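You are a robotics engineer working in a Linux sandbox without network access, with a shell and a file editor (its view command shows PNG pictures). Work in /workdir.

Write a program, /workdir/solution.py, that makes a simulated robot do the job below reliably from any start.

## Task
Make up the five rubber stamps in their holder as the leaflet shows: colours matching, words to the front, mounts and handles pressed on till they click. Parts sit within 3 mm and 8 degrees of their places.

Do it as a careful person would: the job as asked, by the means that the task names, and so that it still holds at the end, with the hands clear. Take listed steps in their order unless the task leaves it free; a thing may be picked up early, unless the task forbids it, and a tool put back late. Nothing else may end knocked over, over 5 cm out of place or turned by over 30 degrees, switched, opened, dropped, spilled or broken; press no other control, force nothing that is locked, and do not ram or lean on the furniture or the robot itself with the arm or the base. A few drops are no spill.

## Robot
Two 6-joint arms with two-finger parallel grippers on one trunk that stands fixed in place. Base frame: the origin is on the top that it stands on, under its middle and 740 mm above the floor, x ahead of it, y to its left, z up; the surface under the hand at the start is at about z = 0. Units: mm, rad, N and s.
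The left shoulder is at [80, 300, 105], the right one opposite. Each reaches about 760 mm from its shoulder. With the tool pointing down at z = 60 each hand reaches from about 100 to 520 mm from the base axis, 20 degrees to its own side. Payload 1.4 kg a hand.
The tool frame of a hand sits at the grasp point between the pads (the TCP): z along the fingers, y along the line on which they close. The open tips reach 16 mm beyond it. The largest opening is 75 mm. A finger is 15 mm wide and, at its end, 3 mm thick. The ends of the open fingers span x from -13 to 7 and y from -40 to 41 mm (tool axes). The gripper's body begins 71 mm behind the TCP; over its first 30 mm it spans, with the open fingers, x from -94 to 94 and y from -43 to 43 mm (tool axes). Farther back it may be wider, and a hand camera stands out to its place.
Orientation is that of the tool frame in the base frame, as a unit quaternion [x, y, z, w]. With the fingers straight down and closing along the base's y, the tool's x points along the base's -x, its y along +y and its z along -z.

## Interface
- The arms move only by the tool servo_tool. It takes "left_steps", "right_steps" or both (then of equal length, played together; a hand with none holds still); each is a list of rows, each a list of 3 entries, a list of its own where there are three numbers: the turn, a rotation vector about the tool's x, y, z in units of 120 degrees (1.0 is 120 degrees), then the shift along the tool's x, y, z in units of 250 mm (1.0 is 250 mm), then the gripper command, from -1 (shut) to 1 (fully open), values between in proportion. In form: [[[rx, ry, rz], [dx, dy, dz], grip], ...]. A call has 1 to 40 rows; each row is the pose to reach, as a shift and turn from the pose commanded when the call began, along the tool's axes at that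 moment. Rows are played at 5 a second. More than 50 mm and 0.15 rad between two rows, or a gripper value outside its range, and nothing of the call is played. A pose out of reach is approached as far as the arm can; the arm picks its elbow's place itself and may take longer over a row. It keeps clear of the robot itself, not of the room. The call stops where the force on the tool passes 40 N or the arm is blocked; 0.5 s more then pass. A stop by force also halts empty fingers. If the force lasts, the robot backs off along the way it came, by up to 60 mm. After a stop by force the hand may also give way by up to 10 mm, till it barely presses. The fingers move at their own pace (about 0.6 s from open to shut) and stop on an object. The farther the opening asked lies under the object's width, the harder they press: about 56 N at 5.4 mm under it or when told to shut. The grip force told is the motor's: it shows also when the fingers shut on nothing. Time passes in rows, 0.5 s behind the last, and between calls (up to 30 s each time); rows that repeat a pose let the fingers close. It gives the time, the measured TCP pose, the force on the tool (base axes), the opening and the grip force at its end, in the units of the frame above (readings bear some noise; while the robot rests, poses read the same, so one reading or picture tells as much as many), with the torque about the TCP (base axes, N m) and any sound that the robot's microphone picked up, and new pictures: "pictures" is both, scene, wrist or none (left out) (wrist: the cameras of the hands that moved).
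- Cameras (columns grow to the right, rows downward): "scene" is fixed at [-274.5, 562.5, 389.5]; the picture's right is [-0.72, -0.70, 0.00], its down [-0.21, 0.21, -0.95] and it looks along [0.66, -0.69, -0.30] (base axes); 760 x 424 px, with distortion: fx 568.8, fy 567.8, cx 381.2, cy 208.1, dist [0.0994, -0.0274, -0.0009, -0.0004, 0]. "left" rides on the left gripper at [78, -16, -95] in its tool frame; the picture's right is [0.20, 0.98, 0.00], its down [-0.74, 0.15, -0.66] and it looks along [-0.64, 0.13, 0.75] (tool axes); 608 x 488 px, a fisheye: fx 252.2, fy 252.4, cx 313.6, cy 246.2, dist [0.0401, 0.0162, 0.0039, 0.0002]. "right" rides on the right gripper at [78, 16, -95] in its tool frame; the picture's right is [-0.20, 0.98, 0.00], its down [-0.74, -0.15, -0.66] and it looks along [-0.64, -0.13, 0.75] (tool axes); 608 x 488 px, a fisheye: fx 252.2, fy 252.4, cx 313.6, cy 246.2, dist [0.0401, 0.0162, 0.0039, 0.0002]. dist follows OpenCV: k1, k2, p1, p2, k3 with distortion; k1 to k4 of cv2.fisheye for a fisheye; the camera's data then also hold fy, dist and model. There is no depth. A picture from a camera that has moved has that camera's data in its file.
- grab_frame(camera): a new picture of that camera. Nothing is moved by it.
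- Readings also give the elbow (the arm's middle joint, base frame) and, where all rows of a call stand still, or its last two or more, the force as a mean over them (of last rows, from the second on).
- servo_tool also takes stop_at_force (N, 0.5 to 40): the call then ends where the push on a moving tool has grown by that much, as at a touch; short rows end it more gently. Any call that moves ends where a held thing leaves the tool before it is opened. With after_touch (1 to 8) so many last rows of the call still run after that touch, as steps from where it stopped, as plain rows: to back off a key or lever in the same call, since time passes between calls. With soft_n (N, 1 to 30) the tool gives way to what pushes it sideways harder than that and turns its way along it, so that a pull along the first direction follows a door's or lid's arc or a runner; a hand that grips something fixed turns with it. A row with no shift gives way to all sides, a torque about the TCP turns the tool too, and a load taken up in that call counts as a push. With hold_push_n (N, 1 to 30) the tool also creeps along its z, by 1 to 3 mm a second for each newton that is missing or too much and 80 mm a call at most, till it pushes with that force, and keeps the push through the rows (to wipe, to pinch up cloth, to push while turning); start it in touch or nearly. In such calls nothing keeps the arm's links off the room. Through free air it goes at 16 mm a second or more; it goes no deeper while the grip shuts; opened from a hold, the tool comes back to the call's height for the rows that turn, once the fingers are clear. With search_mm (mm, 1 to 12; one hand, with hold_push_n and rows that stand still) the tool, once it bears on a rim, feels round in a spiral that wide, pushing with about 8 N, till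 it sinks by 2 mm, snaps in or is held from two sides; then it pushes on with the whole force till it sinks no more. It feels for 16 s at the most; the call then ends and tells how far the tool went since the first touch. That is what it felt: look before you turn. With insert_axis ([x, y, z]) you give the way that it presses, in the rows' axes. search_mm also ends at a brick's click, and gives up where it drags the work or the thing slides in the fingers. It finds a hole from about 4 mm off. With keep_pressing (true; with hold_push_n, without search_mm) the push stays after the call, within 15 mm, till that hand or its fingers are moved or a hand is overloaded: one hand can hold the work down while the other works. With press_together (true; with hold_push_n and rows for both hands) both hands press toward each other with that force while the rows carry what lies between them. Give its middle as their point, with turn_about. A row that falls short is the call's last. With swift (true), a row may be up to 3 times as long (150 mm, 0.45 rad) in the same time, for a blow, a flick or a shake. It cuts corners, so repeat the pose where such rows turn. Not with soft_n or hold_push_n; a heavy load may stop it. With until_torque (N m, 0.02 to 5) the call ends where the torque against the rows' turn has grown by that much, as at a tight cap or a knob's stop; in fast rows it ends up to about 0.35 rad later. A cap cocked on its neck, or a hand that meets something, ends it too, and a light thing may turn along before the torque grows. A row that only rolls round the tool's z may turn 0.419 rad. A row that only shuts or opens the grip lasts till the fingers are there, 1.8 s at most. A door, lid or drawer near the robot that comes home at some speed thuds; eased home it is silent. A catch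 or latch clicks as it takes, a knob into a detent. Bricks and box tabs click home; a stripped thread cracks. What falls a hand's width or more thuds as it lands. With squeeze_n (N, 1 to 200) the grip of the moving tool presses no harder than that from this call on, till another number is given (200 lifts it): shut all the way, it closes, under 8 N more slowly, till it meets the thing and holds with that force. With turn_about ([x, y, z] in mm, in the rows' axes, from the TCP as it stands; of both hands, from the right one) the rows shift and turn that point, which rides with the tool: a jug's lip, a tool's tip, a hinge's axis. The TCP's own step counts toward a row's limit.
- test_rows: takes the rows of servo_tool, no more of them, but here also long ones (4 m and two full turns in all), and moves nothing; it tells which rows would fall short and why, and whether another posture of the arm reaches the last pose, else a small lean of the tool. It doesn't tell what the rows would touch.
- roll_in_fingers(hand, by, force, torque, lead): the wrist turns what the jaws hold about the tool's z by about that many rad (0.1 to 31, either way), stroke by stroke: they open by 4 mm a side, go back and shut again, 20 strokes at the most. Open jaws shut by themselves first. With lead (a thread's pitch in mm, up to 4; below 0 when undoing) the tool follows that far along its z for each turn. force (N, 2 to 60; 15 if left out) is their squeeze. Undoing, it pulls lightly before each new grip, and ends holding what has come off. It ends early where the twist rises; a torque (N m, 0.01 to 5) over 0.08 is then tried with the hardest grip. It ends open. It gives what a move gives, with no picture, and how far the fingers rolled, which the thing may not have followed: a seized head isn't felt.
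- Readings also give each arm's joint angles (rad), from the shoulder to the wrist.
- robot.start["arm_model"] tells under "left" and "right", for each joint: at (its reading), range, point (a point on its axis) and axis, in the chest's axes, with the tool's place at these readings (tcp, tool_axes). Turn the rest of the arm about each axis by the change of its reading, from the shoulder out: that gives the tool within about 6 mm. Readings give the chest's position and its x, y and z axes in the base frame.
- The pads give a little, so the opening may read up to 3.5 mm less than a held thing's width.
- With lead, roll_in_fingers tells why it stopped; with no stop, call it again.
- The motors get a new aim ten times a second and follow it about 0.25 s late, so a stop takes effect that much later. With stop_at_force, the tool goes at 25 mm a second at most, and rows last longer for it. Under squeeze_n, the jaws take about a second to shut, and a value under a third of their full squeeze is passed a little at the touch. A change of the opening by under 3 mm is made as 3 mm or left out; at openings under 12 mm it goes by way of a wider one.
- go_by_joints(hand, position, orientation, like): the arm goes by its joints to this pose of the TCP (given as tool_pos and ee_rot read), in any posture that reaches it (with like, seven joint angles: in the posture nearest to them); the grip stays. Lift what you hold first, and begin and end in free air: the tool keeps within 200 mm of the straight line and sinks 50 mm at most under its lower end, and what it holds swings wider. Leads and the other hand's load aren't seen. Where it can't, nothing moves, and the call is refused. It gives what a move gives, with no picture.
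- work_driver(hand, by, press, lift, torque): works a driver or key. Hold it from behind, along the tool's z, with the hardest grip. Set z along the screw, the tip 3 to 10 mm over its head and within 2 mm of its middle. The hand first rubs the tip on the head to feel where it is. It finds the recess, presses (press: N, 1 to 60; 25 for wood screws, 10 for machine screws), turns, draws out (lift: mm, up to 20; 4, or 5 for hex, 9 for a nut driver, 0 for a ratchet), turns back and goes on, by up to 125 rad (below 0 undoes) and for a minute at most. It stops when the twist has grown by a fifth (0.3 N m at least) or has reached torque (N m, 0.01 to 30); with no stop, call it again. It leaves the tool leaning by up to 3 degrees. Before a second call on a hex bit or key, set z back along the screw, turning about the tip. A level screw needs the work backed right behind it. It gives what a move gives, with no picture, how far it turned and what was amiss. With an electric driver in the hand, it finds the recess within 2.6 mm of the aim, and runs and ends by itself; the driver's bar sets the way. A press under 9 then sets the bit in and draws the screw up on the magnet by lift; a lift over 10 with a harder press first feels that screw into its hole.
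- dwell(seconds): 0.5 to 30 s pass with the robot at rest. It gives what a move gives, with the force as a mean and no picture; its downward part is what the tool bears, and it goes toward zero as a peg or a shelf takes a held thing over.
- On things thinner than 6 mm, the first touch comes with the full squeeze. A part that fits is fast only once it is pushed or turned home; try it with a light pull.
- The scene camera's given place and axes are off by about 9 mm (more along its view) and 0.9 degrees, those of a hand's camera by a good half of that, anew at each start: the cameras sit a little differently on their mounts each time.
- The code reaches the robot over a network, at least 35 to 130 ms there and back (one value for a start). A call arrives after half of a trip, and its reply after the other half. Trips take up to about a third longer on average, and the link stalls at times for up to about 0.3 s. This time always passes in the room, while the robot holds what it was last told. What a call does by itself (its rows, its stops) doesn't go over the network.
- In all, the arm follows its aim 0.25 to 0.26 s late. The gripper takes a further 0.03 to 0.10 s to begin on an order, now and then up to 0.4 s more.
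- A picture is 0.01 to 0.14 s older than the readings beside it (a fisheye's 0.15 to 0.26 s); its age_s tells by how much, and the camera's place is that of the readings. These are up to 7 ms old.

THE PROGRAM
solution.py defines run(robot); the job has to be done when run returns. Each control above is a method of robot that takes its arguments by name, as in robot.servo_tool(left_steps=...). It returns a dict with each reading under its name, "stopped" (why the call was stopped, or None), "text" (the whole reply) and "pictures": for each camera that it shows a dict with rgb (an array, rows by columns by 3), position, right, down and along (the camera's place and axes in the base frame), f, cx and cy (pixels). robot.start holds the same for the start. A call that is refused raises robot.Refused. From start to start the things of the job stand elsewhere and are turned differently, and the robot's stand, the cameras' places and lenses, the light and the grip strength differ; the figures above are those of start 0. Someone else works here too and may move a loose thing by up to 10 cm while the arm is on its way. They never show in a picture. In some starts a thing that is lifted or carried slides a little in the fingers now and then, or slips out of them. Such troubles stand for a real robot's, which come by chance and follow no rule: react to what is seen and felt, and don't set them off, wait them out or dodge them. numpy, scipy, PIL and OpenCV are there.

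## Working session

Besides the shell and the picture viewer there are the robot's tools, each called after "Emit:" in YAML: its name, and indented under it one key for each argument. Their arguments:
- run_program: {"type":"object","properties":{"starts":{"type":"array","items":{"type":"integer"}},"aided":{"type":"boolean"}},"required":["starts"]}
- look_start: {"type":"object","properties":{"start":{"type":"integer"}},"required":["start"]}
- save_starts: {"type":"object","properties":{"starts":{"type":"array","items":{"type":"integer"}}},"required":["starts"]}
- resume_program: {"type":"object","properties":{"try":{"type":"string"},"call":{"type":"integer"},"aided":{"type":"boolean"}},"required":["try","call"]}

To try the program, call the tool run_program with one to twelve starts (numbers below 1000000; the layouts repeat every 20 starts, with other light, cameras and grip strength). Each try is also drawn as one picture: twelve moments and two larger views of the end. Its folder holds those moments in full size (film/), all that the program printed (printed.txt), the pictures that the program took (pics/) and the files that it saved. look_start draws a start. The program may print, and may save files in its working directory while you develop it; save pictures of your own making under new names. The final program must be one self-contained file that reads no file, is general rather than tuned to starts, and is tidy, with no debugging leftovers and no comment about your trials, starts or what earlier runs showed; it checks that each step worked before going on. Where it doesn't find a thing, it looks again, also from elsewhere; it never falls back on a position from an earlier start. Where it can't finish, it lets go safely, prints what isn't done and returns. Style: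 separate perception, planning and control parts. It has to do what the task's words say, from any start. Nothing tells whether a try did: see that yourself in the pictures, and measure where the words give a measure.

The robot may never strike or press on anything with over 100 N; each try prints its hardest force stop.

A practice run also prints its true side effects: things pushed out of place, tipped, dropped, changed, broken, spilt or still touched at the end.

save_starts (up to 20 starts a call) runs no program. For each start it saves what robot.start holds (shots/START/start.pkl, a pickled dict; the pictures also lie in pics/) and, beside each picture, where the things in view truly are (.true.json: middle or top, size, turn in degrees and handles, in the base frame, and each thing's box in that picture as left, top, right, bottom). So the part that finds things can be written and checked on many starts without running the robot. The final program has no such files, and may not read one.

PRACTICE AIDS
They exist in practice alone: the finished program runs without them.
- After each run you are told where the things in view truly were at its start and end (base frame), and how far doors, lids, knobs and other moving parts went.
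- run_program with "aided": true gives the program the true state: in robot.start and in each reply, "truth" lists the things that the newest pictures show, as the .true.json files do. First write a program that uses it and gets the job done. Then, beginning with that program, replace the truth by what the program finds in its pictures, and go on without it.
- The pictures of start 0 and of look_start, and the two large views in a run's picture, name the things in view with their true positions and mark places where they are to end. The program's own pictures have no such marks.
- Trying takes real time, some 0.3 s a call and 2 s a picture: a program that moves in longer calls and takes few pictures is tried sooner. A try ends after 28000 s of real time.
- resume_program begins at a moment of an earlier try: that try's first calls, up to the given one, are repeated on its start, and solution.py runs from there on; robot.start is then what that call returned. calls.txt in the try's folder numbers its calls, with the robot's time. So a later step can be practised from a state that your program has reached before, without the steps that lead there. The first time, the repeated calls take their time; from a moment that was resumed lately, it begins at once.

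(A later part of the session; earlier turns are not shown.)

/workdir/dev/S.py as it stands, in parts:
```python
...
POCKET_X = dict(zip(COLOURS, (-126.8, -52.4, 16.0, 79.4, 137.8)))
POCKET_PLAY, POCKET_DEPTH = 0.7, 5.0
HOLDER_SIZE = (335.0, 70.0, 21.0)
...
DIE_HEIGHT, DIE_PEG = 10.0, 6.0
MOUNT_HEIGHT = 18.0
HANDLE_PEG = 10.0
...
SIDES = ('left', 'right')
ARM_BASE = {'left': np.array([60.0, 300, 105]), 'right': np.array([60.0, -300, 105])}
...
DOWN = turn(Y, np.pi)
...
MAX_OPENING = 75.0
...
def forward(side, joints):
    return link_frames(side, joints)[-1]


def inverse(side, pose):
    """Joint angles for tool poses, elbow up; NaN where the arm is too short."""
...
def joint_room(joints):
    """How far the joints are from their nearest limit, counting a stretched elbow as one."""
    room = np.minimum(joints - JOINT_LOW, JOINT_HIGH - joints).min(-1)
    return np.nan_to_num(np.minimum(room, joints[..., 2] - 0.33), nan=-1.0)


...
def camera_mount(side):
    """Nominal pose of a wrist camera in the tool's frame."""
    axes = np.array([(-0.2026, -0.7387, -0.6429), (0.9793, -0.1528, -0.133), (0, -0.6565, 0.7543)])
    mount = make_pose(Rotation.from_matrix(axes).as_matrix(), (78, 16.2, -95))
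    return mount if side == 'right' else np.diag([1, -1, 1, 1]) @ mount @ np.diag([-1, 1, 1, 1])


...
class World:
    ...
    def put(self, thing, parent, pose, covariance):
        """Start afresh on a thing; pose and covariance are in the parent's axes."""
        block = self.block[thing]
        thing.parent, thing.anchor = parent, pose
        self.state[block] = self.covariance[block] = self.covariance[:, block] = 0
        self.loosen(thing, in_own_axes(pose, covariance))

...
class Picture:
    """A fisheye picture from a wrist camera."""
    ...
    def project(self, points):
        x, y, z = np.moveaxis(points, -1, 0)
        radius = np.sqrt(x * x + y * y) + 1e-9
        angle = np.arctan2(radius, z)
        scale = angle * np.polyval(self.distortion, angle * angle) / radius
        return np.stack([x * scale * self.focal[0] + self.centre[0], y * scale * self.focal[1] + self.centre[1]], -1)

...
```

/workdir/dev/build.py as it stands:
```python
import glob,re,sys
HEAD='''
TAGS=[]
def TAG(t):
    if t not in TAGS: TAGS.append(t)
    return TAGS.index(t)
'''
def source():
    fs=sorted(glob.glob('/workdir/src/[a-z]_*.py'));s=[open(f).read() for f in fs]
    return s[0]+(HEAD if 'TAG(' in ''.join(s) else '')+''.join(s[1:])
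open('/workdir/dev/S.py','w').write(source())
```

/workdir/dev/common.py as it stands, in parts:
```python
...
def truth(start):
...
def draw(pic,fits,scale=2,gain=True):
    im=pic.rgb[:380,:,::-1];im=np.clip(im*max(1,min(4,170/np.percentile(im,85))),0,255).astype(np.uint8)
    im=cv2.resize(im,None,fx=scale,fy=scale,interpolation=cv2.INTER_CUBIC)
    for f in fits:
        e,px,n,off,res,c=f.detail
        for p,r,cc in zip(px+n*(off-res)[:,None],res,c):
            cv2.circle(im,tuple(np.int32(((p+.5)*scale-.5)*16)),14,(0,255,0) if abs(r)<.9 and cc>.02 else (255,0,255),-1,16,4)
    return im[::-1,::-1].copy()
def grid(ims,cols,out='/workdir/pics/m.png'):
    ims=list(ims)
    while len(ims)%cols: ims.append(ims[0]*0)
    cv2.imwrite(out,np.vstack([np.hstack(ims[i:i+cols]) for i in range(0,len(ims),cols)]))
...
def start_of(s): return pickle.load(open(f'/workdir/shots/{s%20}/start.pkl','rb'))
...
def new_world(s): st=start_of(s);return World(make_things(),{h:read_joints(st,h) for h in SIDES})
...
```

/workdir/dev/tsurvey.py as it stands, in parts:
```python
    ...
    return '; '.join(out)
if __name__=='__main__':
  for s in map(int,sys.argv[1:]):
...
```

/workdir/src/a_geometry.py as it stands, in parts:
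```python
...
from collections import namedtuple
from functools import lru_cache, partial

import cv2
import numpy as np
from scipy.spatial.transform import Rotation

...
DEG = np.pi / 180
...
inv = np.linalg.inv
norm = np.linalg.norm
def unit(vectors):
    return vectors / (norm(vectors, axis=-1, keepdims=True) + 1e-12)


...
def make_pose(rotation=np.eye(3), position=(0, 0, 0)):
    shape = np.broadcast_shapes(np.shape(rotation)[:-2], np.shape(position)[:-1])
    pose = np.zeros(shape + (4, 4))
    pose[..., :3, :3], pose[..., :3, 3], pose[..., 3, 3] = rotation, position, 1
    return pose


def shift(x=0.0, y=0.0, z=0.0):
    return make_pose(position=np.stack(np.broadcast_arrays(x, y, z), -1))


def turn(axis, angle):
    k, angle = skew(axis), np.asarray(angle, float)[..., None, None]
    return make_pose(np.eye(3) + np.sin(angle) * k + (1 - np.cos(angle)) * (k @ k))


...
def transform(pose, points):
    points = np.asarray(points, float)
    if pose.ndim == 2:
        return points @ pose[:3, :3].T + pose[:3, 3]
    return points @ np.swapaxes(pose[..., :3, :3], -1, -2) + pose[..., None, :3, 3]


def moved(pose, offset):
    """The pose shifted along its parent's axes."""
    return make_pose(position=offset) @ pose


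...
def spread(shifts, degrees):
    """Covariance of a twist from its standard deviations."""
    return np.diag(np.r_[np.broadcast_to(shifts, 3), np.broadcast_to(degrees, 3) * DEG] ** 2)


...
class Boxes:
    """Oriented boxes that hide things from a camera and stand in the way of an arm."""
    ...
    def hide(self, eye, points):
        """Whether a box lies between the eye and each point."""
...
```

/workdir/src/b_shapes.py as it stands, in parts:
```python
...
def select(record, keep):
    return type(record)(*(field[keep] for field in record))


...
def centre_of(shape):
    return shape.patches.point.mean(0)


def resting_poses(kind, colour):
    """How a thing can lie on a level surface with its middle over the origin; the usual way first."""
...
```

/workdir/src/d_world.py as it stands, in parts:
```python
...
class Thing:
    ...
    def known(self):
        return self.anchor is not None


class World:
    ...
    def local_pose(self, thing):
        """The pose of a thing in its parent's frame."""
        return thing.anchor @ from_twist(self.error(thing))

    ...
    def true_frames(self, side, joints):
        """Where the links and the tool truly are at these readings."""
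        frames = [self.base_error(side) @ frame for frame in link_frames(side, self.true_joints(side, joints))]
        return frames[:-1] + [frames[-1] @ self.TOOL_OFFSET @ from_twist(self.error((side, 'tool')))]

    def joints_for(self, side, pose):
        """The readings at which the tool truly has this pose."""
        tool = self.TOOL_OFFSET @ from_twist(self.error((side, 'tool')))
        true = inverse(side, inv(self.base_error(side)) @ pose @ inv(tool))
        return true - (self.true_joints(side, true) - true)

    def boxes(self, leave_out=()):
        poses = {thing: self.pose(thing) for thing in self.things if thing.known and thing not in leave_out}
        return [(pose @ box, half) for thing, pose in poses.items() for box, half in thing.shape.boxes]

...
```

```bash
cd /workdir; export OMP_NUM_THREADS=1; cat > src/g_planning.py <<'E'
# ======================================================================================
# Planning
# ======================================================================================

# Spheres as x, y, z and radius: round the links in their own frames, and round the robot's post.
LINK_SPHERES = {2: np.array([(0, 0, 0, 42), (60, 0, 60, 36), (120, 0, 60, 34), (180, 0, 60, 34)]),
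                3: np.array([(0, 0, 0, 44), (0, 0, -40, 44)]), 4: np.array([(0, 0, 0, 50)])}
UPPER_ARM_SPHERES = np.array([(0, 0, z, 42) for z in range(0, 264, 55)])
POST_SPHERES = np.array([(0, 0, z, 60) for z in (0, 20, 40)] + [(0, 0, 75, 52), (0, 0, 105, 44)]
                        + [(-0.42 * rise, 0, 105 + rise, 32) for rise in range(30, 480, 30)])
FINGER_TIPS = np.array([(-7.25, 0, 13.4), (6.3, 0, 15.4), (7.3, 0, 15.1)])
TIP_HEIGHT = 4.5
KNOB_MIDDLE, KNOB_WIDTH = np.array([0, 0, 46.0]), 26.6
SEAT_DEPTH = {'die': POCKET_DEPTH, 'mount': DIE_PEG, 'handle': HANDLE_PEG}
PICK_RISE, HOVER = 14.0, 25.0
PICK_GAP, RELEASE_GAP = 14.0, 8.0
TRAVEL_FLOOR, TRAVEL_MARGIN = 18.0, 14.0
STAGING_COST = 6.0

# Grasps of a part: tool poses in the part's frame, the widths between the fingers, and how awkward they are.
Grasps = namedtuple('Grasps', 'hold width cost')
# A move of a part to a pose in the frame of `onto`, which is None for the table.
Transfer = namedtuple('Transfer', 'side hold width onto goal cost')


def other_side(side):
    return SIDES[side == SIDES[0]]


def polar_pose(side, bearing, radius, height, lean):
    """The tool pointing down and leaning outward, at a bearing in degrees from the arm's base."""
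    return (shift(*ARM_BASE[side][:2]) @ turn(Z, np.multiply(bearing, DEG)) @ shift(radius, 0, height)
            @ turn(Y, -np.multiply(lean, DEG)) @ DOWN)


def approach(tool, rise):
    """The poses on the way to a tool pose: hovering, straight above it, and there."""
    above = moved(tool, Z * rise)
    return np.stack([above @ shift(z=-HOVER), above, tool])


def hand_spheres(side):
    """Spheres round a shut hand in the tool's frame, and how each moves along y as the fingers open."""
    finger = []
    for z in (14.5, 8, 0, -10, -22, -35, -48, -60):
        back = np.interp(z, (-40, 13.4), (-53.5, -7.25))
        thickness = np.interp(z, (-55, -46, -12.2, 15), (25, 21.5, 7.5, 2.6))
        finger += [(7.3, 0, z, 0), (7.3, thickness, z, 0), (back / 2, thickness / 2 + 1.3, z, 0), (back, 1.3, z, 0)]
    camera_y = camera_mount(side)[1, 3]
    body = [(x, y, -86, 15) for x in (-80, -55, -30, -8) for y in (-31, 0, 31)]
    body += [(84, camera_y, -101, 24), (50, camera_y, -108, 20), (15, 0, -112, 22), (-44, 0, -115, 36)]
    spheres = np.r_[finger, np.multiply(finger, (1, -1, 1, 1)), body]
    return spheres, np.repeat([0.5, -0.5, 0], (len(finger), len(finger), len(body)))


def corner_points(shape):
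    steps = np.array(np.meshgrid((-1, 0, 1), (-1, 0, 1), (-1, 1))).reshape(3, -1).T
    return np.concatenate([transform(box, steps * half) for box, half in shape.boxes])


class Clearance:
    """How far one arm, with what it carries, stays from everything else."""

    def __init__(self, world, side, leave_out=()):
        self.world, self.side = world, side
        load = [thing for thing in world.things if thing.known and thing.parent == side and thing not in leave_out]
        self.boxes = world.boxes([*leave_out, *load])
        self.hand, self.opens = hand_spheres(side)
        for thing in load:
            points = transform(world.local_pose(thing), corner_points(thing.shape))
            self.hand, self.opens = np.r_[self.hand, np.c_[points, 0 * points[:, 0]]], np.r_[self.opens, 0 * points[:, 0]]
        other = other_side(side)
        frames, hand = world.true_frames(other, world.joints[other]), hand_spheres(other)[0]
        pieces = [(1, UPPER_ARM_SPHERES), *LINK_SPHERES.items(), (6, hand[hand[:, 3] > 0]), (6, np.array([(-10, 0, -25, 55)]))]
        self.spheres = np.concatenate(
            [POST_SPHERES, [(*ARM_BASE[base][:2], z, 50) for base in SIDES for z in (20, 60, 100)]]
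            + [np.c_[transform(frames[i], spheres[:, :3]), spheres[:, 3] + 12] for i, spheres in pieces])

    def at(self, joints, opening):
        """For each row of readings, the distance to things and the height of the lowest point."""
        frames = self.world.true_frames(self.side, joints)
        hand = self.hand[:, :3] + Y * (self.opens * np.reshape(opening, (-1, 1)))[..., None]
        points = np.concatenate([transform(frames[6], hand)] + [transform(frames[i], s[:, :3]) for i, s in LINK_SPHERES.items()], 1)
        radii = np.concatenate([self.hand[:, 3]] + [spheres[:, 3] for spheres in LINK_SPHERES.values()])
        gaps = cdist(points.reshape(-1, 3), self.spheres[:, :3]) - self.spheres[:, 3]
        gaps = np.minimum(gaps.min(1).reshape(points.shape[:2]), self.near(points[:, radii == 0], points[:, radii > 0], radii))
        return (gaps - radii).min(1), (points[..., 2] - radii).min(1)

    def near(self, fine, coarse, radii):
        """Distances to the boxes, leaving out those that are far from all the points."""
        distances = np.zeros((len(fine), len(radii)))
        for points, columns, reach in ((fine, radii == 0, 30), (coarse, radii > 0, 80)):
            low, high = points.min((0, 1)) - reach, points.max((0, 1)) + reach
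            close = [(box, half) for box, half in self.boxes
                     if (np.abs(box[:3, 3] - (low + high) / 2) < np.abs(box[:3, :3]) @ half + (high - low) / 2).all()]
            distances[:, columns] = Boxes(close).distance(points)
        return distances


def grasps_of(part, pose):
    """The ways to take a part that has this pose, with the fingers coming from above."""
    axes, upright = pose[:3, :3].T, pose[2, 2] > 0.9
    if part.kind == 'handle':
        middle, half, floor = transform(pose, KNOB_MIDDLE), np.zeros(3), None
        across = turn(axes[2], np.arange(0, 180, 15) * DEG)[:, :3, :3] @ axes[0] if upright else [unit(np.cross(Z, axes[2]))]
        closings = [(axis, KNOB_WIDTH) for axis in across]
    else:
        box, half = part.shape.boxes[0]
        middle = transform(pose, box[:3, 3])
        floor = middle[2] - np.abs(axes[:, 2]) @ half
        closings = [(axis, 2 * size) for axis, size in zip(axes, half) if abs(axis[2]) < 0.6]
    found = []
    for (axis, width), sign in product(closings, (-1, 1)):
        along = unit(np.cross(sign * axis, -Z))
        straight = make_pose(np.c_[along, sign * axis, np.cross(along, sign * axis)])
        length, tall = np.abs(axes @ along) @ half, np.abs(axes[:, 2]) @ half
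        leans = (0, 7, 14, 22, 30, 37, 44, -10, -20, -30, -37, -44)
        offsets = (0,) if floor is None else (0, -0.35, 0.35, -0.7, 0.7)
        skews = (0, -18, 18) if floor is not None and upright else (0,)
        heights = (TIP_HEIGHT,) if upright or floor is None else (TIP_HEIGHT, max(tall - 3, TIP_HEIGHT))
        for lean, offset, skew_by, height in product(leans, offsets, skews, heights):
            if skew_by and lean < 30:
                continue
            tool = (make_pose(position=middle + along * offset * length) @ turn(Z, skew_by * DEG) @ straight
                    @ turn(Y, -lean * DEG) @ shift(z=-7 if floor is None else -11))
            lowest = transform(tool, FINGER_TIPS)[:, 2].min()
            tool[2, 3] += max(TIP_HEIGHT - lowest, 0) if floor is None else floor + height - lowest
            cost = (lean / 20) ** 2 + (offset * length / 7) ** 2 + 12 * bool(skew_by) + 20 * axis[2] ** 2
            found.append((inv(pose) @ tool, width, cost))
    return Grasps(*map(np.array, zip(*found)))


class Planner:
    """Chooses grasps, places and paths in the world as it is known."""

    def __init__(self, world):
        self.world = world
        self.holder = world.things[0]

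    def seat_of(self, part):
        """What a part belongs on, and its pose there."""
        if part.kind == 'die':
            return self.holder, shift(POCKET_X[part.colour], 0, HOLDER_SIZE[2] - POCKET_DEPTH)
        kind, height = ('die', DIE_HEIGHT) if part.kind == 'mount' else ('mount', MOUNT_HEIGHT - HANDLE_PEG)
        return next(thing for thing in self.world.things if (thing.kind, thing.colour) == (kind, part.colour)), shift(z=height)

    # ---- how well an arm gets to a pose ----

    def reach_cost(self, side, tool, rise):
        room = joint_room(self.world.joints_for(side, approach(tool, rise))).min(0)
        return np.where(room > 0.04, (np.maximum(0.25 - room, 0) / 0.09) ** 2, np.inf)

    def crowding_cost(self, clearance, tool, rise, opening):
        """For tool poses in reach, the cost of coming close to things on the way there."""
        cost = np.zeros(len(tool))
        for poses, width in zip(approach(tool, rise), (MAX_OPENING, opening, opening)):
            gap, height = clearance.at(self.world.joints_for(clearance.side, poses), np.minimum(width, MAX_OPENING))
            cost = np.maximum(cost, np.where((gap > 2) & (height > 3), (np.maximum(8 - gap, 0) / 2.5) ** 2, np.inf))
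        return cost

    def pick_costs(self, side, part, pose, grasps):
        tools = pose @ grasps.hold
        cost = grasps.cost + self.reach_cost(side, tools, PICK_RISE)
        ok = np.isfinite(cost)
        if ok.any():
            cost[ok] += self.crowding_cost(Clearance(self.world, side, [part]), tools[ok], PICK_RISE, grasps.width[ok] + PICK_GAP)
        return cost

    def place_cost(self, clearance, part, onto, goal, hold, width):
        """The cost of putting a part down with one grasp."""
        tool, rise = (self.world.pose(onto) @ goal @ hold)[None], self.rise(part, onto)
        cost = self.reach_cost(clearance.side, tool, rise)[0]
        if np.isfinite(cost):
            lift = 0 if onto is None else 8
            cost += self.crowding_cost(clearance, moved(tool, Z * lift), rise - lift, width + RELEASE_GAP)[0]
            tips = transform(goal @ hold, FINGER_TIPS)[:, 2].min() - goal[2, 3]
            cost += np.inf if onto is self.holder and tips < 2.5 else 0
        return cost

    @staticmethod
    def rise(part, onto):
        return PICK_RISE if onto is None else SEAT_DEPTH[part.kind] + 9

    # ---- moving a part ----

    def cheapest(self, part, grasps, costs, onto, goals, goal_costs):
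        """The best pair of a grasp and a goal; `costs` holds those of the grasps for each arm."""
        best = None
        for side, cost in costs.items():
            own, cost = select(grasps, np.isfinite(cost)), cost[np.isfinite(cost)]
            own, cost = select(own, np.argsort(cost)[:150]), np.sort(cost)[:150]
            if not len(cost) or not len(goals):
                continue
            clearance, base = Clearance(self.world, side, [part]), cost + np.reshape(goal_costs, (-1, 1))
            total = base + self.reach_cost(side, (self.world.pose(onto) @ goals)[:, None] @ own.hold, self.rise(part, onto))
            for _ in range(200):
                i, k = np.unravel_index(total.argmin(), total.shape)
                if total[i, k] >= (best.cost if best else np.inf):
                    break
                total[i, k] = np.inf
                full = base[i, k] + self.place_cost(clearance, part, onto, goals[i], own.hold[k], own.width[k])
                if full < (best.cost if best else np.inf):
                    best = Transfer(side, own.hold[k], own.width[k], onto, goals[i], full)
        return best

    def to_seat(self, part, grasps, costs):
        onto, seat = self.seat_of(part)
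        goals = seat @ turn(Z, np.arange(0, 360, 15 if part.kind == 'handle' else 360) * DEG)
        return self.cheapest(part, grasps, {side: cost + grasps.cost for side, cost in costs.items()}, onto, goals, 0)

    def free_spots(self, part):
        """Bare spots of the table, within the outline of the arms' bases and the things on it."""
        others = [thing for thing in self.world.things if thing.known and thing is not part]
        corners = [self.world.pose(thing)[:2, 3] for thing in others] + [base[:2] for base in ARM_BASE.values()]
        spots = np.array([(x, y, 0.0) for x in range(130, 480, 28) for y in range(-560, 300, 28)])
        room = Boxes(self.world.boxes([part])).distance(spots + 10 * Z)
        keep = (Delaunay(corners).find_simplex(spots[:, :2]) >= 0) & (room > 48)
        return spots[keep], (np.maximum(80 - room[keep], 0) / 20) ** 2

    def to_table(self, part, grasps, costs):
        """The best place to set a part down so that it can be taken to its seat from there."""
        spots, spot_costs = self.free_spots(part)
        here = self.world.pose(part)
        spot_costs += norm(spots - here[:3, 3], axis=1) / 400 + norm(spots - self.world.pose(self.holder)[:3, 3], axis=1) / 400
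        spots, spot_costs = spots[np.argsort(spot_costs)[:60]], np.sort(spot_costs)[:60]
        places = (make_pose(position=spots)[:, None] @ turn(Z, np.arange(0, 360, 30) * DEG)).reshape(-1, 4, 4)
        usual, *others = resting_poses(part.kind, part.colour)
        cost = np.repeat(spot_costs, 12) + STAGING_COST
        onward = cost + self.onward_costs(part, places @ usual)
        best = self.cheapest(part, grasps, costs, None, places @ usual, onward) if len(places) else None
        for rest in others if not best and here[2, 2] < 0.5 else ():
            if abs(rest[2, 2]) < 0.1 and rest[2, :3] @ here[2, :3] < 0.9:
                turned = self.cheapest(part, grasps, costs, None, places @ rest, cost + 30 + rest[2, 3])
                best = min(filter(None, (best, turned)), key=lambda transfer: transfer.cost, default=None)
        return best

    def onward_costs(self, part, poses):
        """Roughly what it will cost to take a part from each of these poses to its seat."""
        grasps = grasps_of(part, resting_poses(part.kind, part.colour)[0])
        grasps = select(grasps, np.argsort(grasps.cost)[:40])
        onto, seat = self.seat_of(part)
        costs = np.full(len(poses), 40.0)
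        for side in SIDES:
            clearance = Clearance(self.world, side, [part])
            there = [0 if part.kind == 'handle' else self.place_cost(clearance, part, onto, seat, *grasp[:2]) for grasp in zip(*grasps)]
            total = 2 * grasps.cost + there + self.reach_cost(side, poses[:, None] @ grasps.hold, PICK_RISE)
            costs = np.minimum(costs, total.min(1))
        return costs

    def transfer(self, part):
        """The next move for a part that lies somewhere: to its seat, or to a better place first."""
        pose = self.world.pose(part)
        grasps = grasps_of(part, pose)
        costs = {side: self.pick_costs(side, part, pose, grasps) + (side == 'left') for side in SIDES}
        direct = self.to_seat(part, grasps, costs)
        if direct and direct.cost < STAGING_COST + 2:
            return direct
        return min(filter(None, (direct, self.to_table(part, grasps, costs))), key=lambda transfer: transfer.cost, default=None)

    def as_held(self, part, width):
        """The grasp that a part has in the hand now, and its cost for that hand."""
        return Grasps(inv(self.world.local_pose(part))[None], np.array([width]), np.zeros(1)), {part.parent: np.zeros(1)}

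    # ---- moving an empty hand ----

    def viewpoint(self, spot, leave_out, tried):
        """An arm and a tool pose for a close, open look at a spot, away from the eyes already tried."""
        blockers, options = Boxes(self.world.boxes(leave_out)), []
        around = spot + np.array([(0, 0, 0), (18, 0, 0), (-18, 0, 0), (0, 18, 0), (0, -18, 0)])
        for side in SIDES:
            bearing = np.arctan2(*(spot - ARM_BASE[side])[1::-1])
            swing, lean, distance = (grid.ravel() for grid in np.meshgrid((0, -35, 35, -70, 70), (0, 14, 28, 40), (175, 215, 270, 340)))
            turns = turn(Z, bearing + swing * DEG) @ turn(Y, -lean * DEG) @ DOWN
            eyes = spot - distance[:, None] * (turns[:, :3, :3] @ unit(np.array([-0.36, 0, 0.93])))
            tools = make_pose(position=eyes) @ turns @ shift(*-camera_mount(side)[:3, 3])
            joints = self.world.joints_for(side, tools)
            ok = joint_room(joints) > 0.08
            if ok.any():
                gap, height = Clearance(self.world, side).at(joints[ok], MAX_OPENING)
                ok[ok] = (gap > 18) & (height > 40)
            for i in np.flatnonzero(ok):
                cost = distance[i] + 1.5 * lean[i] + 0.3 * abs(swing[i]) + 20 * (side == 'left') + 300 * blockers.hide(eyes[i], around).mean()
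                options.append((cost + sum(max(0, 300 - 2.5 * norm(eyes[i] - eye)) for eye in tried), side, tools[i]))
        return min(options, key=lambda option: option[0])[1:] if options else None

    def route(self, side, goal, opening):
        """Readings of the joints that lead to the goal by straight moves with room to spare, or None."""
        ends = np.array([self.world.joints[side], goal])
        tools = self.world.true_frames(side, np.r_[ends, [ends.mean(0)]])[-1]
        raised = [moved(tool, Z * rise) @ shift(z=-back) for tool in tools
                  for rise, back in ((20, 0), (45, 0), (75, 0), (110, 0), (0, 40), (30, 50), (60, 80))]
        bearing, radius, height = (grid.ravel() for grid in np.meshgrid(np.arange(-140, 141, 20), (200, 310), (130, 190)))
        ring = inverse(side, polar_pose(side, bearing, radius, height, 20))
        ring[:, 5] = ends[:, 5].mean()
        vias = np.r_[self.world.joints_for(side, np.array(raised)), ring]
        vias = vias[joint_room(vias) > 0.05]
        clearance = Clearance(self.world, side)

        def spare(joints):
            gap, lowest = clearance.at(joints, opening)
            return np.minimum(gap, lowest - TRAVEL_FLOOR)

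        def is_clear(start, end):
            joints = np.linspace(start, end, int(np.abs(end - start).sum() / 0.035) + 2)
            away = cdist(forward(side, joints)[:, :3, 3], places[:2])
            return (spare(joints) > np.minimum((at_ends - 1 + 0.1 * away).min(1), TRAVEL_MARGIN)).all()

        nodes = np.r_[ends, vias[spare(vias) > TRAVEL_MARGIN]]
        places, at_ends = forward(side, nodes)[:, :3, 3], spare(ends)
        lengths, checked = cdist(places, places) + 40 * cdist(nodes, nodes) + 30, set()
        while True:
            before = dijkstra(lengths, indices=1, return_predecessors=True)[1]
            if before[0] < 0:
                return None
            path = [0]
            while path[-1] != 1:
                path.append(before[path[-1]])
            for a, b in zip(path, path[1:]):
                if (a, b) not in checked and not is_clear(nodes[a], nodes[b]):
                    lengths[a, b] = lengths[b, a] = np.inf
                    break
                checked.add((a, b))
            else:
                return nodes[path[1:]]


E
python - <<'E'
p='/workdir/src/a_geometry.py';s=open(p).read()
s=s.replace("from functools import lru_cache, partial\n","from functools import lru_cache, partial\nfrom itertools import product\n")
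s=s.replace("from scipy.spatial.transform import Rotation","from scipy.sparse.csgraph import dijkstra\nfrom scipy.spatial import Delaunay\nfrom scipy.spatial.distance import cdist\nfrom scipy.spatial.transform import Rotation")
open(p,'w').write(s)
E
python dev/build.py; cd dev; cat > t18.py <<'E'
from common import *
ims=[]
for s in (0,12,5):
    st=start_of(s);d=st['pictures']['scene'];w=new_world(s);im=d['rgb'][:,:,::-1].copy()
    R=np.array([d['right'],d['down'],d['along']]);K=np.array([[d['f'],0,d['cx']],[0,d['fy'],d['cy']],[0,0,1]])
    sp=list(POST_SPHERES)
    for h in SIDES:
        fr=w.true_frames(h,w.joints[h]);hs,op=hand_spheres(h);hs[:,1]+=op*75
        for i,ss in [(1,UPPER_ARM_SPHERES),*LINK_SPHERES.items(),(6,hs)]: sp+=list(np.c_[transform(fr[i],ss[:,:3]),ss[:,3]])
    for x in sp:
        c=R@(x[:3]-d['position'])
        if c[2]<50 or abs(c[0]/c[2])>1 or abs(c[1]/c[2])>.8: continue
        p=cv2.projectPoints(c[None],np.zeros(3),np.zeros(3),K,np.array(d['dist']))[0].ravel()
        cv2.circle(im,(int(p[0]),int(p[1])),max(1,int(x[3]*d['f']/c[2])),(0,255,0),1)
    ims.append(im)
grid(ims,1)
E
python t18.py
```

```text
(no output)
```

View /workdir/pics/m.png

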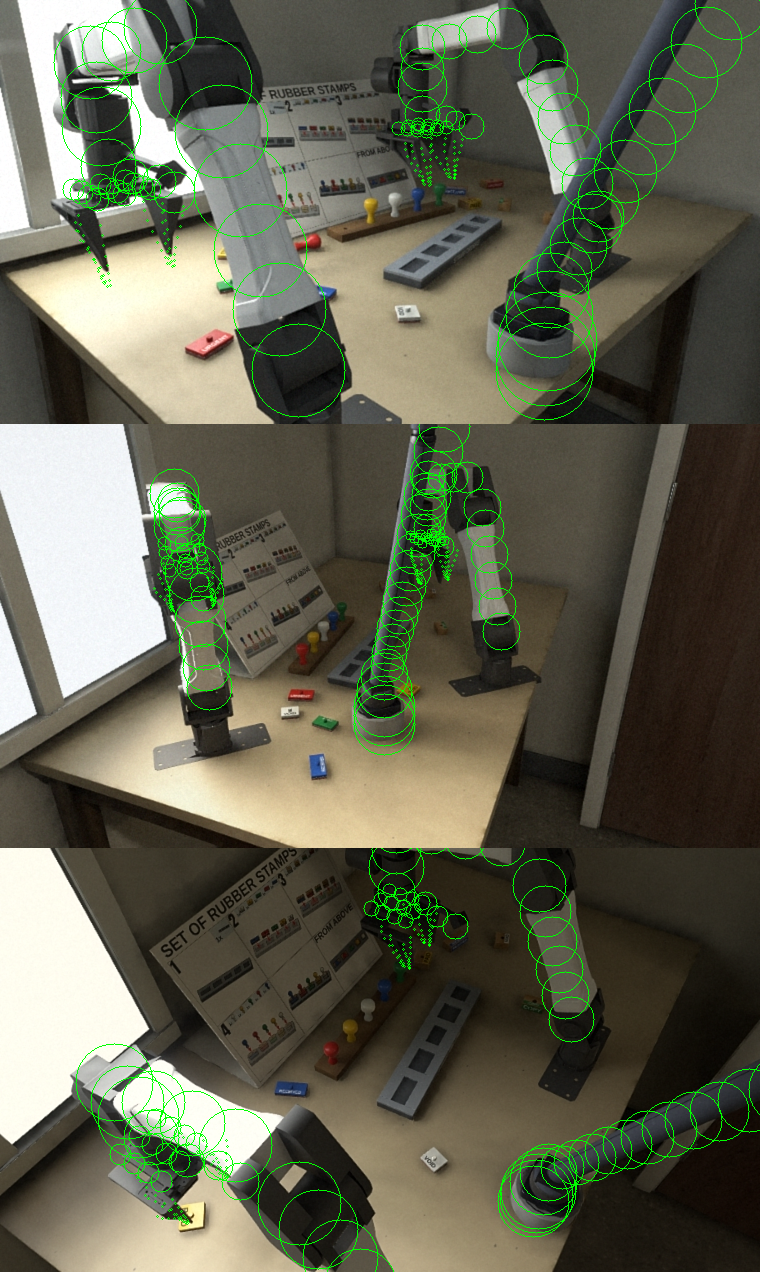

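```bash
cd /workdir/dev; export OMP_NUM_THREADS=1; cat > t19.py <<'E'
from common import *
ims=[]
x0=20
for s,ks in ((29,(2,11)),(20,(2,11))):
    out,poses=pickle.load(open(f'boot{s}.pkl','rb'))
    for k in ks:
        h,p,C,m,wd=out[k];pic=Picture(p);im=draw(pic,[],1)[::-1,::-1].copy();a=np.linspace(0,6.3,40)
        rings=[np.c_[x0+r*np.cos(a),r*np.sin(a),z+0*a] for z,r in((0,50),(42,50),(75,38),(105,30))]+[np.c_[x0-.42*z+20*np.cos(a),20*np.sin(a),105+z+0*a] for z in(60,120,180,240)]
        for R in rings: cv2.polylines(im,[np.int32(pic.project(transform(inv(C),R)))],False,(0,255,0),1)
        ims.append(im[::-1,::-1].copy())
grid(ims,2)
E
python t19.py
```

```text
(no output)
```

View /workdir/pics/m.png

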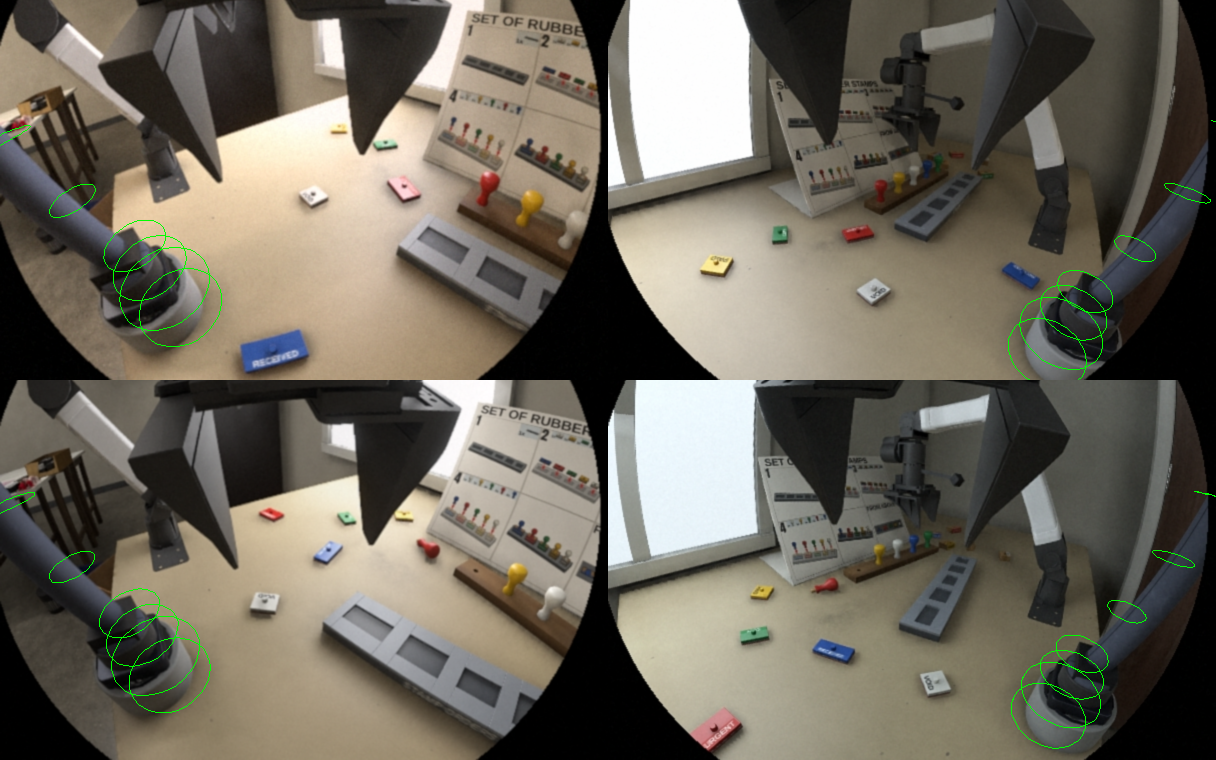

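```bash
cd /workdir; export OMP_NUM_THREADS=1; sed -i 's/3: np.array(\[(0, 0, 0, 44), (0, 0, -40, 44)\])/3: np.array([(0, 0, 0, 44), (45, 0, -65, 38)])/' src/g_planning.py; python dev/build.py; cd dev; cat > tplan.py <<'E'
from common import *
LF={0:(614,-197,-91),1:(545,76,-45),5:(622,-136,-90),7:(638,-237,-90),9:(566,-216,-89),12:(488,113,-43),13:(466,70,-45),15:(496,94,-44),16:(561,-22,-47),17:(637,-233,-90),18:(539,-3,-45),19:(507,105,-46),6:(505,-175,-90),2:(510,100,-45)}
PARK={'left':(5,170,195,22),'right':(-30,200,195,22)}
def truth_world(s):
    w=new_world(s);tr=truth(s);T={t.name:t for t in w.things};c=spread(1,1)
    x,y,a=LF.get(s%20,(620,-200,-90));w.put(T['leaflet'],None,shift(x,y)@turn(Z,a*DEG)@shift(0,-96.5),c)
    for t in w.things:
        if t.name in tr: w.put(t,None,tr[t.name],c)
        elif t.kind=='handle':
            if tr.get('lying',[0])[0]==t.colour: w.put(t,None,shift(*tr['lying'][1][:2])@turn(Z,tr['lying'][2]*DEG)@resting_poses('handle',t.colour)[0],c)
            else: w.put(t,None,tr['rack']@shift(62*(('red','yellow','white','blue','green').index(t.colour)-2),0,6),c)
    for h in SIDES: w.joints[h]=inverse(h,polar_pose(h,*PARK[h]))
    return w,T
def lean(M): return np.degrees(np.arccos(-M[2,2]))
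def sim(s):
    w,T=truth_world(s);pl=Planner(w);out=[];t0=time.time();c=spread(1,1);nroute=0
    for t in w.things[3:]:
        o=t.kind[0]+t.colour[0]+':'
        if not t.known: out.append(o+'?');continue
        for k in range(4):
            v=pl.viewpoint(transform(w.pose(t),centre_of(t.shape)),[t],[])
            if v is None: o+='NOVIEW '
            tf=pl.transfer(t)
            if tf is None: o+='NOPLAN';break
            h=tf.side;g=other_side(h);w.joints[g]=inverse(g,polar_pose(g,*PARK[g]));P=w.pose(t)@tf.hold
            q=w.joints_for(h,approach(P,PICK_RISE)[0]);r=pl.route(h,q,75)
            if r is None: o+='NOROUTE1 '
            w.joints[h]=q;w.put(t,h,inv(tf.hold),c);G=w.pose(tf.onto)@tf.goal@tf.hold
            q=w.joints_for(h,approach(G,pl.rise(t,tf.onto))[0]);r2=pl.route(h,q,tf.width)
            if r2 is None: o+='NOROUTE2 '
            w.joints[h]=q;w.put(t,tf.onto,tf.goal,c);o+='%s%.0f'%(h[0].upper(),tf.cost)+('(%.0f/%.0f)'%(lean(P),lean(G)) if max(lean(P),lean(G))>15 else '')
            nroute+=len(r if r is not None else [])+len(r2 if r2 is not None else [])
            if tf.onto is not None: break
        out.append(o)
    print(s,'%.0fs'%(time.time()-t0),nroute,*out,flush=True)
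if __name__=='__main__':
    for s in map(int,sys.argv[1:]): sim(s)
E
(python tplan.py 0 1 2 3 4 5 6 7 8 9 > /tmp/a.txt 2>&1 &  python tplan.py 10 11 12 13 14 15 16 17 18 19 > /tmp/b.txt 2>&1; wait); cat /tmp/a.txt /tmp/b.txt
```

```text
Traceback (most recent call last):
  File "/workdir/dev/tplan.py", line 37, in <module>
    for s in map(int,sys.argv[1:]): sim(s)
                                    ~~~^^^
  File "/workdir/dev/tplan.py", line 23, in sim
    tf=pl.transfer(t)
  File "/workdir/dev/S.py", line 1436, in transfer
    direct = self.to_seat(part, grasps, costs)
  File "/workdir/dev/S.py", line 1390, in to_seat
    return self.cheapest(part, grasps, {side: cost + grasps.cost for side, cost in costs.items()}, onto, goals, 0)
           ~~~~~~~~~~~~~^^^^^^^^^^^^^^^^^^^^^^^^^^^^^^^^^^^^^^^^^^^^^^^^^^^^^^^^^^^^^^^^^^^^^^^^^^^^^^^^^^^^^^^^^^
  File "/workdir/dev/S.py", line 1382, in cheapest
    full = base[i, k] + self.place_cost(clearance, part, onto, goals[i], own.hold[k], own.width[k])
           ~~~~^^^^^^
IndexError: index 3 is out of bounds for axis 0 with size 1
Traceback (most recent call last):
  File "/workdir/dev/tplan.py", line 37, in <module>
    for s in map(int,sys.argv[1:]): sim(s)
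                                    ~~~^^^
  File "/workdir/dev/tplan.py", line 23, in sim
    tf=pl.transfer(t)
  File "/workdir/dev/S.py", line 1436, in transfer
    direct = self.to_seat(part, grasps, costs)
  File "/workdir/dev/S.py", line 1390, in to_seat
    return self.cheapest(part, grasps, {side: cost + grasps.cost for side, cost in costs.items()}, onto, goals, 0)
           ~~~~~~~~~~~~~^^^^^^^^^^^^^^^^^^^^^^^^^^^^^^^^^^^^^^^^^^^^^^^^^^^^^^^^^^^^^^^^^^^^^^^^^^^^^^^^^^^^^^^^^^
  File "/workdir/dev/S.py", line 1382, in cheapest
    full = base[i, k] + self.place_cost(clearance, part, onto, goals[i], own.hold[k], own.width[k])
           ~~~~^^^^^^
IndexError: index 9 is out of bounds for axis 0 with size 1
```

```bash
cd /workdir; export OMP_NUM_THREADS=1; sed -i 's/for side, cost in costs.items()}, onto, goals, 0)/for side, cost in costs.items()}, onto, goals, np.zeros(len(goals)))/; s/cost + np.reshape(goal_costs, (-1, 1))/cost + goal_costs[:, None]/' src/g_planning.py; python dev/build.py; cd dev; (python tplan.py 0 1 2 3 4 5 6 7 8 9 > /tmp/a.txt 2>&1 &  python tplan.py 10 11 12 13 14 15 16 17 18 19 > /tmp/b.txt 2>&1; wait); cat /tmp/a.txt /tmp/b.txt
```

```text
0 18s 56 db:R0 dr:L8L2 dg:L6(30/30) dy:L49(20/20)L7L7L7 dw:R7R0 mb:R0 mr:R1 mg:R0 my:R0 mw:R0 hb:R0 hr:R8(20/20)R0(10/71) hg:R0 hy:R0 hw:R0
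1 18s 43 db:R0 dr:R0 dg:NOROUTE1 R1 dy:R0 dw:L8L8L8L8 mb:R2(22/22) mr:R7(37/37) mg:R0 my:R0 mw:R1 hb:R0 hr:R0 hg:R0 hy:R0 hw:R1
2 23s 55 db:R0 dr:R0 dg:R0 dy:L8L8L8L8 dw:L8L8L8L8 mb:R10(22/22)R0 mr:R3(22/22) mg:R0 my:R3 mw:R2(22/22) hb:R0 hr:R0 hg:R0 hy:R1 hw:R0
3 17s 38 db:L2 dr:L1 dg:L4(22/22) dy:L48L6(30/30) dw:L11(44/44) mb:NOPLAN mr:R9R0 mg:R0 my:R0 mw:R0 hb:R0 hr:R0 hg:R0 hy:R0 hw:R0
4 21s 59 db:L9L2 dr:L3(22/22) dg:L8(37/37) dy:L13(44/44) dw:L48L8L8L8 mb:R9R0 mr:R1 mg:R0 my:R0 mw:R0 hb:R0 hr:R0 hg:R0 hy:R0 hw:R1
5 16s 56 db:L2 dr:L2 dg:L49L6(30/30) dy:L48L8(37/37) dw:L48L8L8L8 mb:R1 mr:R0 mg:R0 my:R0 mw:R0 hb:R0 hr:R1 hg:R0 hy:R0 hw:R0
Traceback (most recent call last):
  File "/workdir/dev/tplan.py", line 37, in <module>
    for s in map(int,sys.argv[1:]): sim(s)
                                    ~~~^^^
  File "/workdir/dev/tplan.py", line 23, in sim
    tf=pl.transfer(t)
  File "/workdir/dev/S.py", line 1436, in transfer
    direct = self.to_seat(part, grasps, costs)
  File "/workdir/dev/S.py", line 1390, in to_seat
    return self.cheapest(part, grasps, {side: cost + grasps.cost for side, cost in costs.items()}, onto, goals, np.zeros(len(goals)))
           ~~~~~~~~~~~~~^^^^^^^^^^^^^^^^^^^^^^^^^^^^^^^^^^^^^^^^^^^^^^^^^^^^^^^^^^^^^^^^^^^^^^^^^^^^^^^^^^^^^^^^^^^^^^^^^^^^^^^^^^^^^
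  File "/workdir/dev/S.py", line 1376, in cheapest
    total = base + self.reach_cost(side, (self.world.pose(onto) @ goals)[:, None] @ own.hold, self.rise(part, onto))
                                          ~~~~~~~~~~~~~~~^^^^^^
  File "/workdir/dev/S.py", line 589, in pose
    return self.frame(of).pose
           ~~~~~~~~~~^^^^
  File "/workdir/dev/S.py", line 576, in frame
    return self.varied(self.frame(of.parent).then(of.anchor), of)
                       ~~~~~~~~~~~~~~~~~~~~~~~~~~^^^^^^^^^^^
  File "/workdir/dev/S.py", line 492, in then
    return Frame(self.pose @ step, adjoint(inv(step)) @ self.jacobian)
                 ~~~~~~~~~~^~~~~~
ValueError: matmul: Input operand 1 does not have enough dimensions (has 0, gufunc core with signature (n?,k),(k,m?)->(n?,m?) requires 1)
10 20s 66 db:L1 dr:L9L2 dg:L6(22/22) dy:L50(22/22)L7(30/30) dw:L48L8L8L8 mb:R8R0 mr:R0 mg:R0 my:R0 mw:R0 hb:R0 hr:R1 hg:R0 hy:R0 hw:R1
11 29s 64 db:R0 dr:R0 dg:L8L8L8L8 dy:L9L8L8L8 dw:L8L8L8L8 mb:R0 mr:R1 mg:R5 my:R0 mw:R1 hb:R0 hr:R0 hg:R1 hy:R0 hw:R1
12 18s 45 db:L1 dr:L1 dg:L4(20/20) dy:L30(30/30) dw:L31(30/30) mb:R8R0 mr:R10(30/30) mg:R0 my:R0 mw:R1 hb:R1 hr:R0 hg:R1 hy:R0 hw:R0
13 7s 46 db:R0 dr:R4(30/30) dg:R0 dy:R0 dw:R4 mb:R0 mr:R2(22/22) mg:R0 my:R1 mw:R0 hb:R0 hr:R0 hg:R0 hy:R0 hw:R0
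14 6s 51 db:R1 dr:R4(30/30) dg:R0 dy:R2(22/22) dw:R0 mb:R1 mr:R1 mg:R0 my:R0 mw:R0 hb:R0 hr:R7(0/81) hg:R0 hy:R0 hw:R0
15 22s 60 db:L2 dr:L6(30/30) dg:L49(20/20)L8L8L8 dy:R2 dw:L10(20/20)L8L8L8 mb:R5(30/30) mr:R13(44/44) mg:R0 my:R8(22/22)R0 mw:R2 hb:R0 hr:R0 hg:R0 hy:R0 hw:R1
Traceback (most recent call last):
  File "/workdir/dev/tplan.py", line 37, in <module>
    for s in map(int,sys.argv[1:]): sim(s)
                                    ~~~^^^
  File "/workdir/dev/tplan.py", line 23, in sim
    tf=pl.transfer(t)
  File "/workdir/dev/S.py", line 1436, in transfer
    direct = self.to_seat(part, grasps, costs)
  File "/workdir/dev/S.py", line 1390, in to_seat
    return self.cheapest(part, grasps, {side: cost + grasps.cost for side, cost in costs.items()}, onto, goals, np.zeros(len(goals)))
           ~~~~~~~~~~~~~^^^^^^^^^^^^^^^^^^^^^^^^^^^^^^^^^^^^^^^^^^^^^^^^^^^^^^^^^^^^^^^^^^^^^^^^^^^^^^^^^^^^^^^^^^^^^^^^^^^^^^^^^^^^^
  File "/workdir/dev/S.py", line 1376, in cheapest
    total = base + self.reach_cost(side, (self.world.pose(onto) @ goals)[:, None] @ own.hold, self.rise(part, onto))
                                          ~~~~~~~~~~~~~~~^^^^^^
  File "/workdir/dev/S.py", line 589, in pose
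    return self.frame(of).pose
           ~~~~~~~~~~^^^^
  File "/workdir/dev/S.py", line 576, in frame
    return self.varied(self.frame(of.parent).then(of.anchor), of)
                       ~~~~~~~~~~~~~~~~~~~~~~~~~~^^^^^^^^^^^
  File "/workdir/dev/S.py", line 492, in then
    return Frame(self.pose @ step, adjoint(inv(step)) @ self.jacobian)
                 ~~~~~~~~~~^~~~~~
ValueError: matmul: Input operand 1 does not have enough dimensions (has 0, gufunc core with signature (n?,k),(k,m?)->(n?,m?) requires 1)
```

```bash
cd /workdir; export OMP_NUM_THREADS=1; python - <<'E'
p='src/g_planning.py';s=open(p).read()
def rep(a,b,n=1):
    global s
    assert s.count(a)>=1,a
    s=s.replace(a,b)
rep('''STAGING_COST = 6.0
''','''STAGING_COST = 4.0
PARKED = {'left': (5, 170, 195, 22), 'right': (-28, 220, 195, 22)}
''')
rep('''    """How far one arm, with what it carries, stays from everything else."""

    def __init__(self, world, side, leave_out=()):''','''    """How far one arm, with what it carries, stays from everything else; the other arm is taken as parked."""

    def __init__(self, world, side, leave_out=(), other_joints=None):''')
rep('''        frames, hand = world.true_frames(other, world.joints[other]), hand_spheres(other)[0]
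''','''        frames = world.true_frames(other, parked_joints(other) if other_joints is None else other_joints)
        hand = hand_spheres(other)[0]
''')
rep('''def approach(tool, rise):''','''def parked_joints(side):
    return inverse(side, polar_pose(side, *PARKED[side]))


def lean_cost(tool):
    return (np.arccos(np.clip(-tool[..., 2, 2], -1, 1)) / (20 * DEG)) ** 2


def approach(tool, rise):''')
rep('''        clearance = Clearance(self.world, side)

        def spare''','''        clearance = Clearance(self.world, side, (), self.world.joints[other_side(side)])

        def spare''')
rep("cost = (lean / 20) ** 2 + (offset * length / 7) ** 2 + 12","cost = (offset * length / 7) ** 2 + 12")
rep('''    def reach_cost(self, side, tool, rise):
        room = joint_room(self.world.joints_for(side, approach(tool, rise))).min(0)
        return np.where(room > 0.04, (np.maximum(0.25 - room, 0) / 0.09) ** 2, np.inf)
''','''    def reach_cost(self, side, tool, rise):
        """The cost of nearing the joints' limits and of leaning, which weighs more at a seat."""
        room = joint_room(self.world.joints_for(side, approach(tool, rise))).min(0)
        cost = (np.maximum(0.25 - room, 0) / 0.09) ** 2 + lean_cost(tool) * (1 if rise == PICK_RISE else 3)
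        return np.where(room > 0.04, cost, np.inf)
''')
rep("return PICK_RISE if onto is None else SEAT_DEPTH[part.kind] + 9","return PICK_RISE if onto is None else SEAT_DEPTH[part.kind] + 10")
rep("grasps = select(grasps, np.argsort(grasps.cost)[:40])","grasps = select(grasps, np.argsort(grasps.cost + lean_cost(resting @ grasps.hold))[:40])")
rep("grasps = grasps_of(part, resting_poses(part.kind, part.colour)[0])","resting = resting_poses(part.kind, part.colour)[0]\n        grasps = grasps_of(part, resting)")
rep("there = [0 if part.kind == 'handle'","there = [18 if part.kind == 'handle'")
rep("np.full(len(poses), 40.0)","np.full(len(poses), 60.0)")
rep("cost + 30 + rest[2, 3]","cost + 60 + rest[2, 3]")
rep("own, cost = select(own, np.argsort(cost)[:150]), np.sort(cost)[:150]","own, cost = select(own, np.argsort(cost)[:300]), np.sort(cost)[:300]")
open(p,'w').write(s)
p='dev/tplan.py';s=open(p).read()
rep("if not t.known: out","if not t.known or not pl.seat_of(t)[0].known: out")
rep("        for k in range(4):","        for k in range(3):")
rep("        out.append(o)\n","        if not o.endswith(':R0'): out.append(o)\n")
open(p,'w').write(s)
E
python dev/build.py; cd dev; (python tplan.py 0 1 2 3 4 5 6 7 8 9 > /tmp/a.txt 2>&1 &  python tplan.py 10 11 12 13 14 15 16 17 18 19 > /tmp/b.txt 2>&1; wait); cat /tmp/a.txt /tmp/b.txt | cut -c1-330
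```

```text
0 9s 43 dr:L3 dg:L6R0 dy:L8(20/20)R0 mb:R1 mr:R2 hr:L16(44/37)
1 11s 42 dg:NOROUTE1 R1 dw:L6R0 mb:R4(20/20) mr:R12(37/37)R0 mw:R2 hr:R1 hg:R1
2 7s 45 dy:L6R0 mb:R5(22/22) mr:R5(22/22) my:R2 mw:R2
3 4s 36 db:L3 dr:L1 dg:L6 dy:R1 dw:R1
4 9s 46 db:L7R0 dg:R2 dy:L6R0 dw:R1 mb:R2 mr:R2 hb:R1
5 8s 45 db:L3 dr:L3 dg:L7R0 dy:L6R0 hr:R2 hy:R1
6 4s 30 db:L3 mb:? mw:? hb:? hr:R2 hg:R3 hy:R2 hw:?
7 11s 49 dr:R2 dg:L7R0 dy:R5(22/22) dw:L6R0 hr:R1 hg:R23R22R22
8 7s 44 dr:L6(22/22) dy:R1 dw:L6R0 mb:R4
9 7s 43 dg:R5(22/22) dy:L6R0 mb:R2 mr:R2
10 11s 50 db:L1 dr:L6R0 dg:L6R0 dy:L9R0 dw:R1 hb:R1 hr:R2 hy:R1 hw:R1
11 10s 47 dg:L6R0 dy:L7R0 dw:R4 mr:R2 mg:R1
12 6s 42 db:L1 dg:R4 mb:R5 mr:R11(30/30)R0 mw:R2 hb:R1 hr:R1 hg:R1 hy:R1 hw:R1
13 5s 45 dr:L1 dw:R4 mr:R5(22/22) my:R1
14 5s 47 db:L2 dr:L5 dy:R5(22/22) mb:R2 mr:R2 hb:R1 hr:L17(44/37)
15 11s 49 db:L2 dr:R1 dg:R3 dy:R2 dw:L9(20/20)R0 mb:R9(30/30) mr:R17(44/44)R0 my:R8(22/22)R0 mw:R2 hg:R1 hw:R1
16 8s 41 dg:L6R0 dw:? mb:R5(22/22) mr:R27(44/44)R0 my:R2 mw:? hg:R1 hw:R2
17 14s 54 db:R2 dg:L9(22/22)R0 dy:L6R0 dw:R1 mr:R8(22/22)R0 hr:R24R23R23
18 7s 41 db:? dy:R1 dw:R4 mb:? mr:R5(22/22) my:R5R0 hb:R4 hw:R1
19 10s 44 db:R2 dy:R2 dw:R5(22/22) mb:R9(30/30) mr:R7(20/20) hg:R24R17(44/37)
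```

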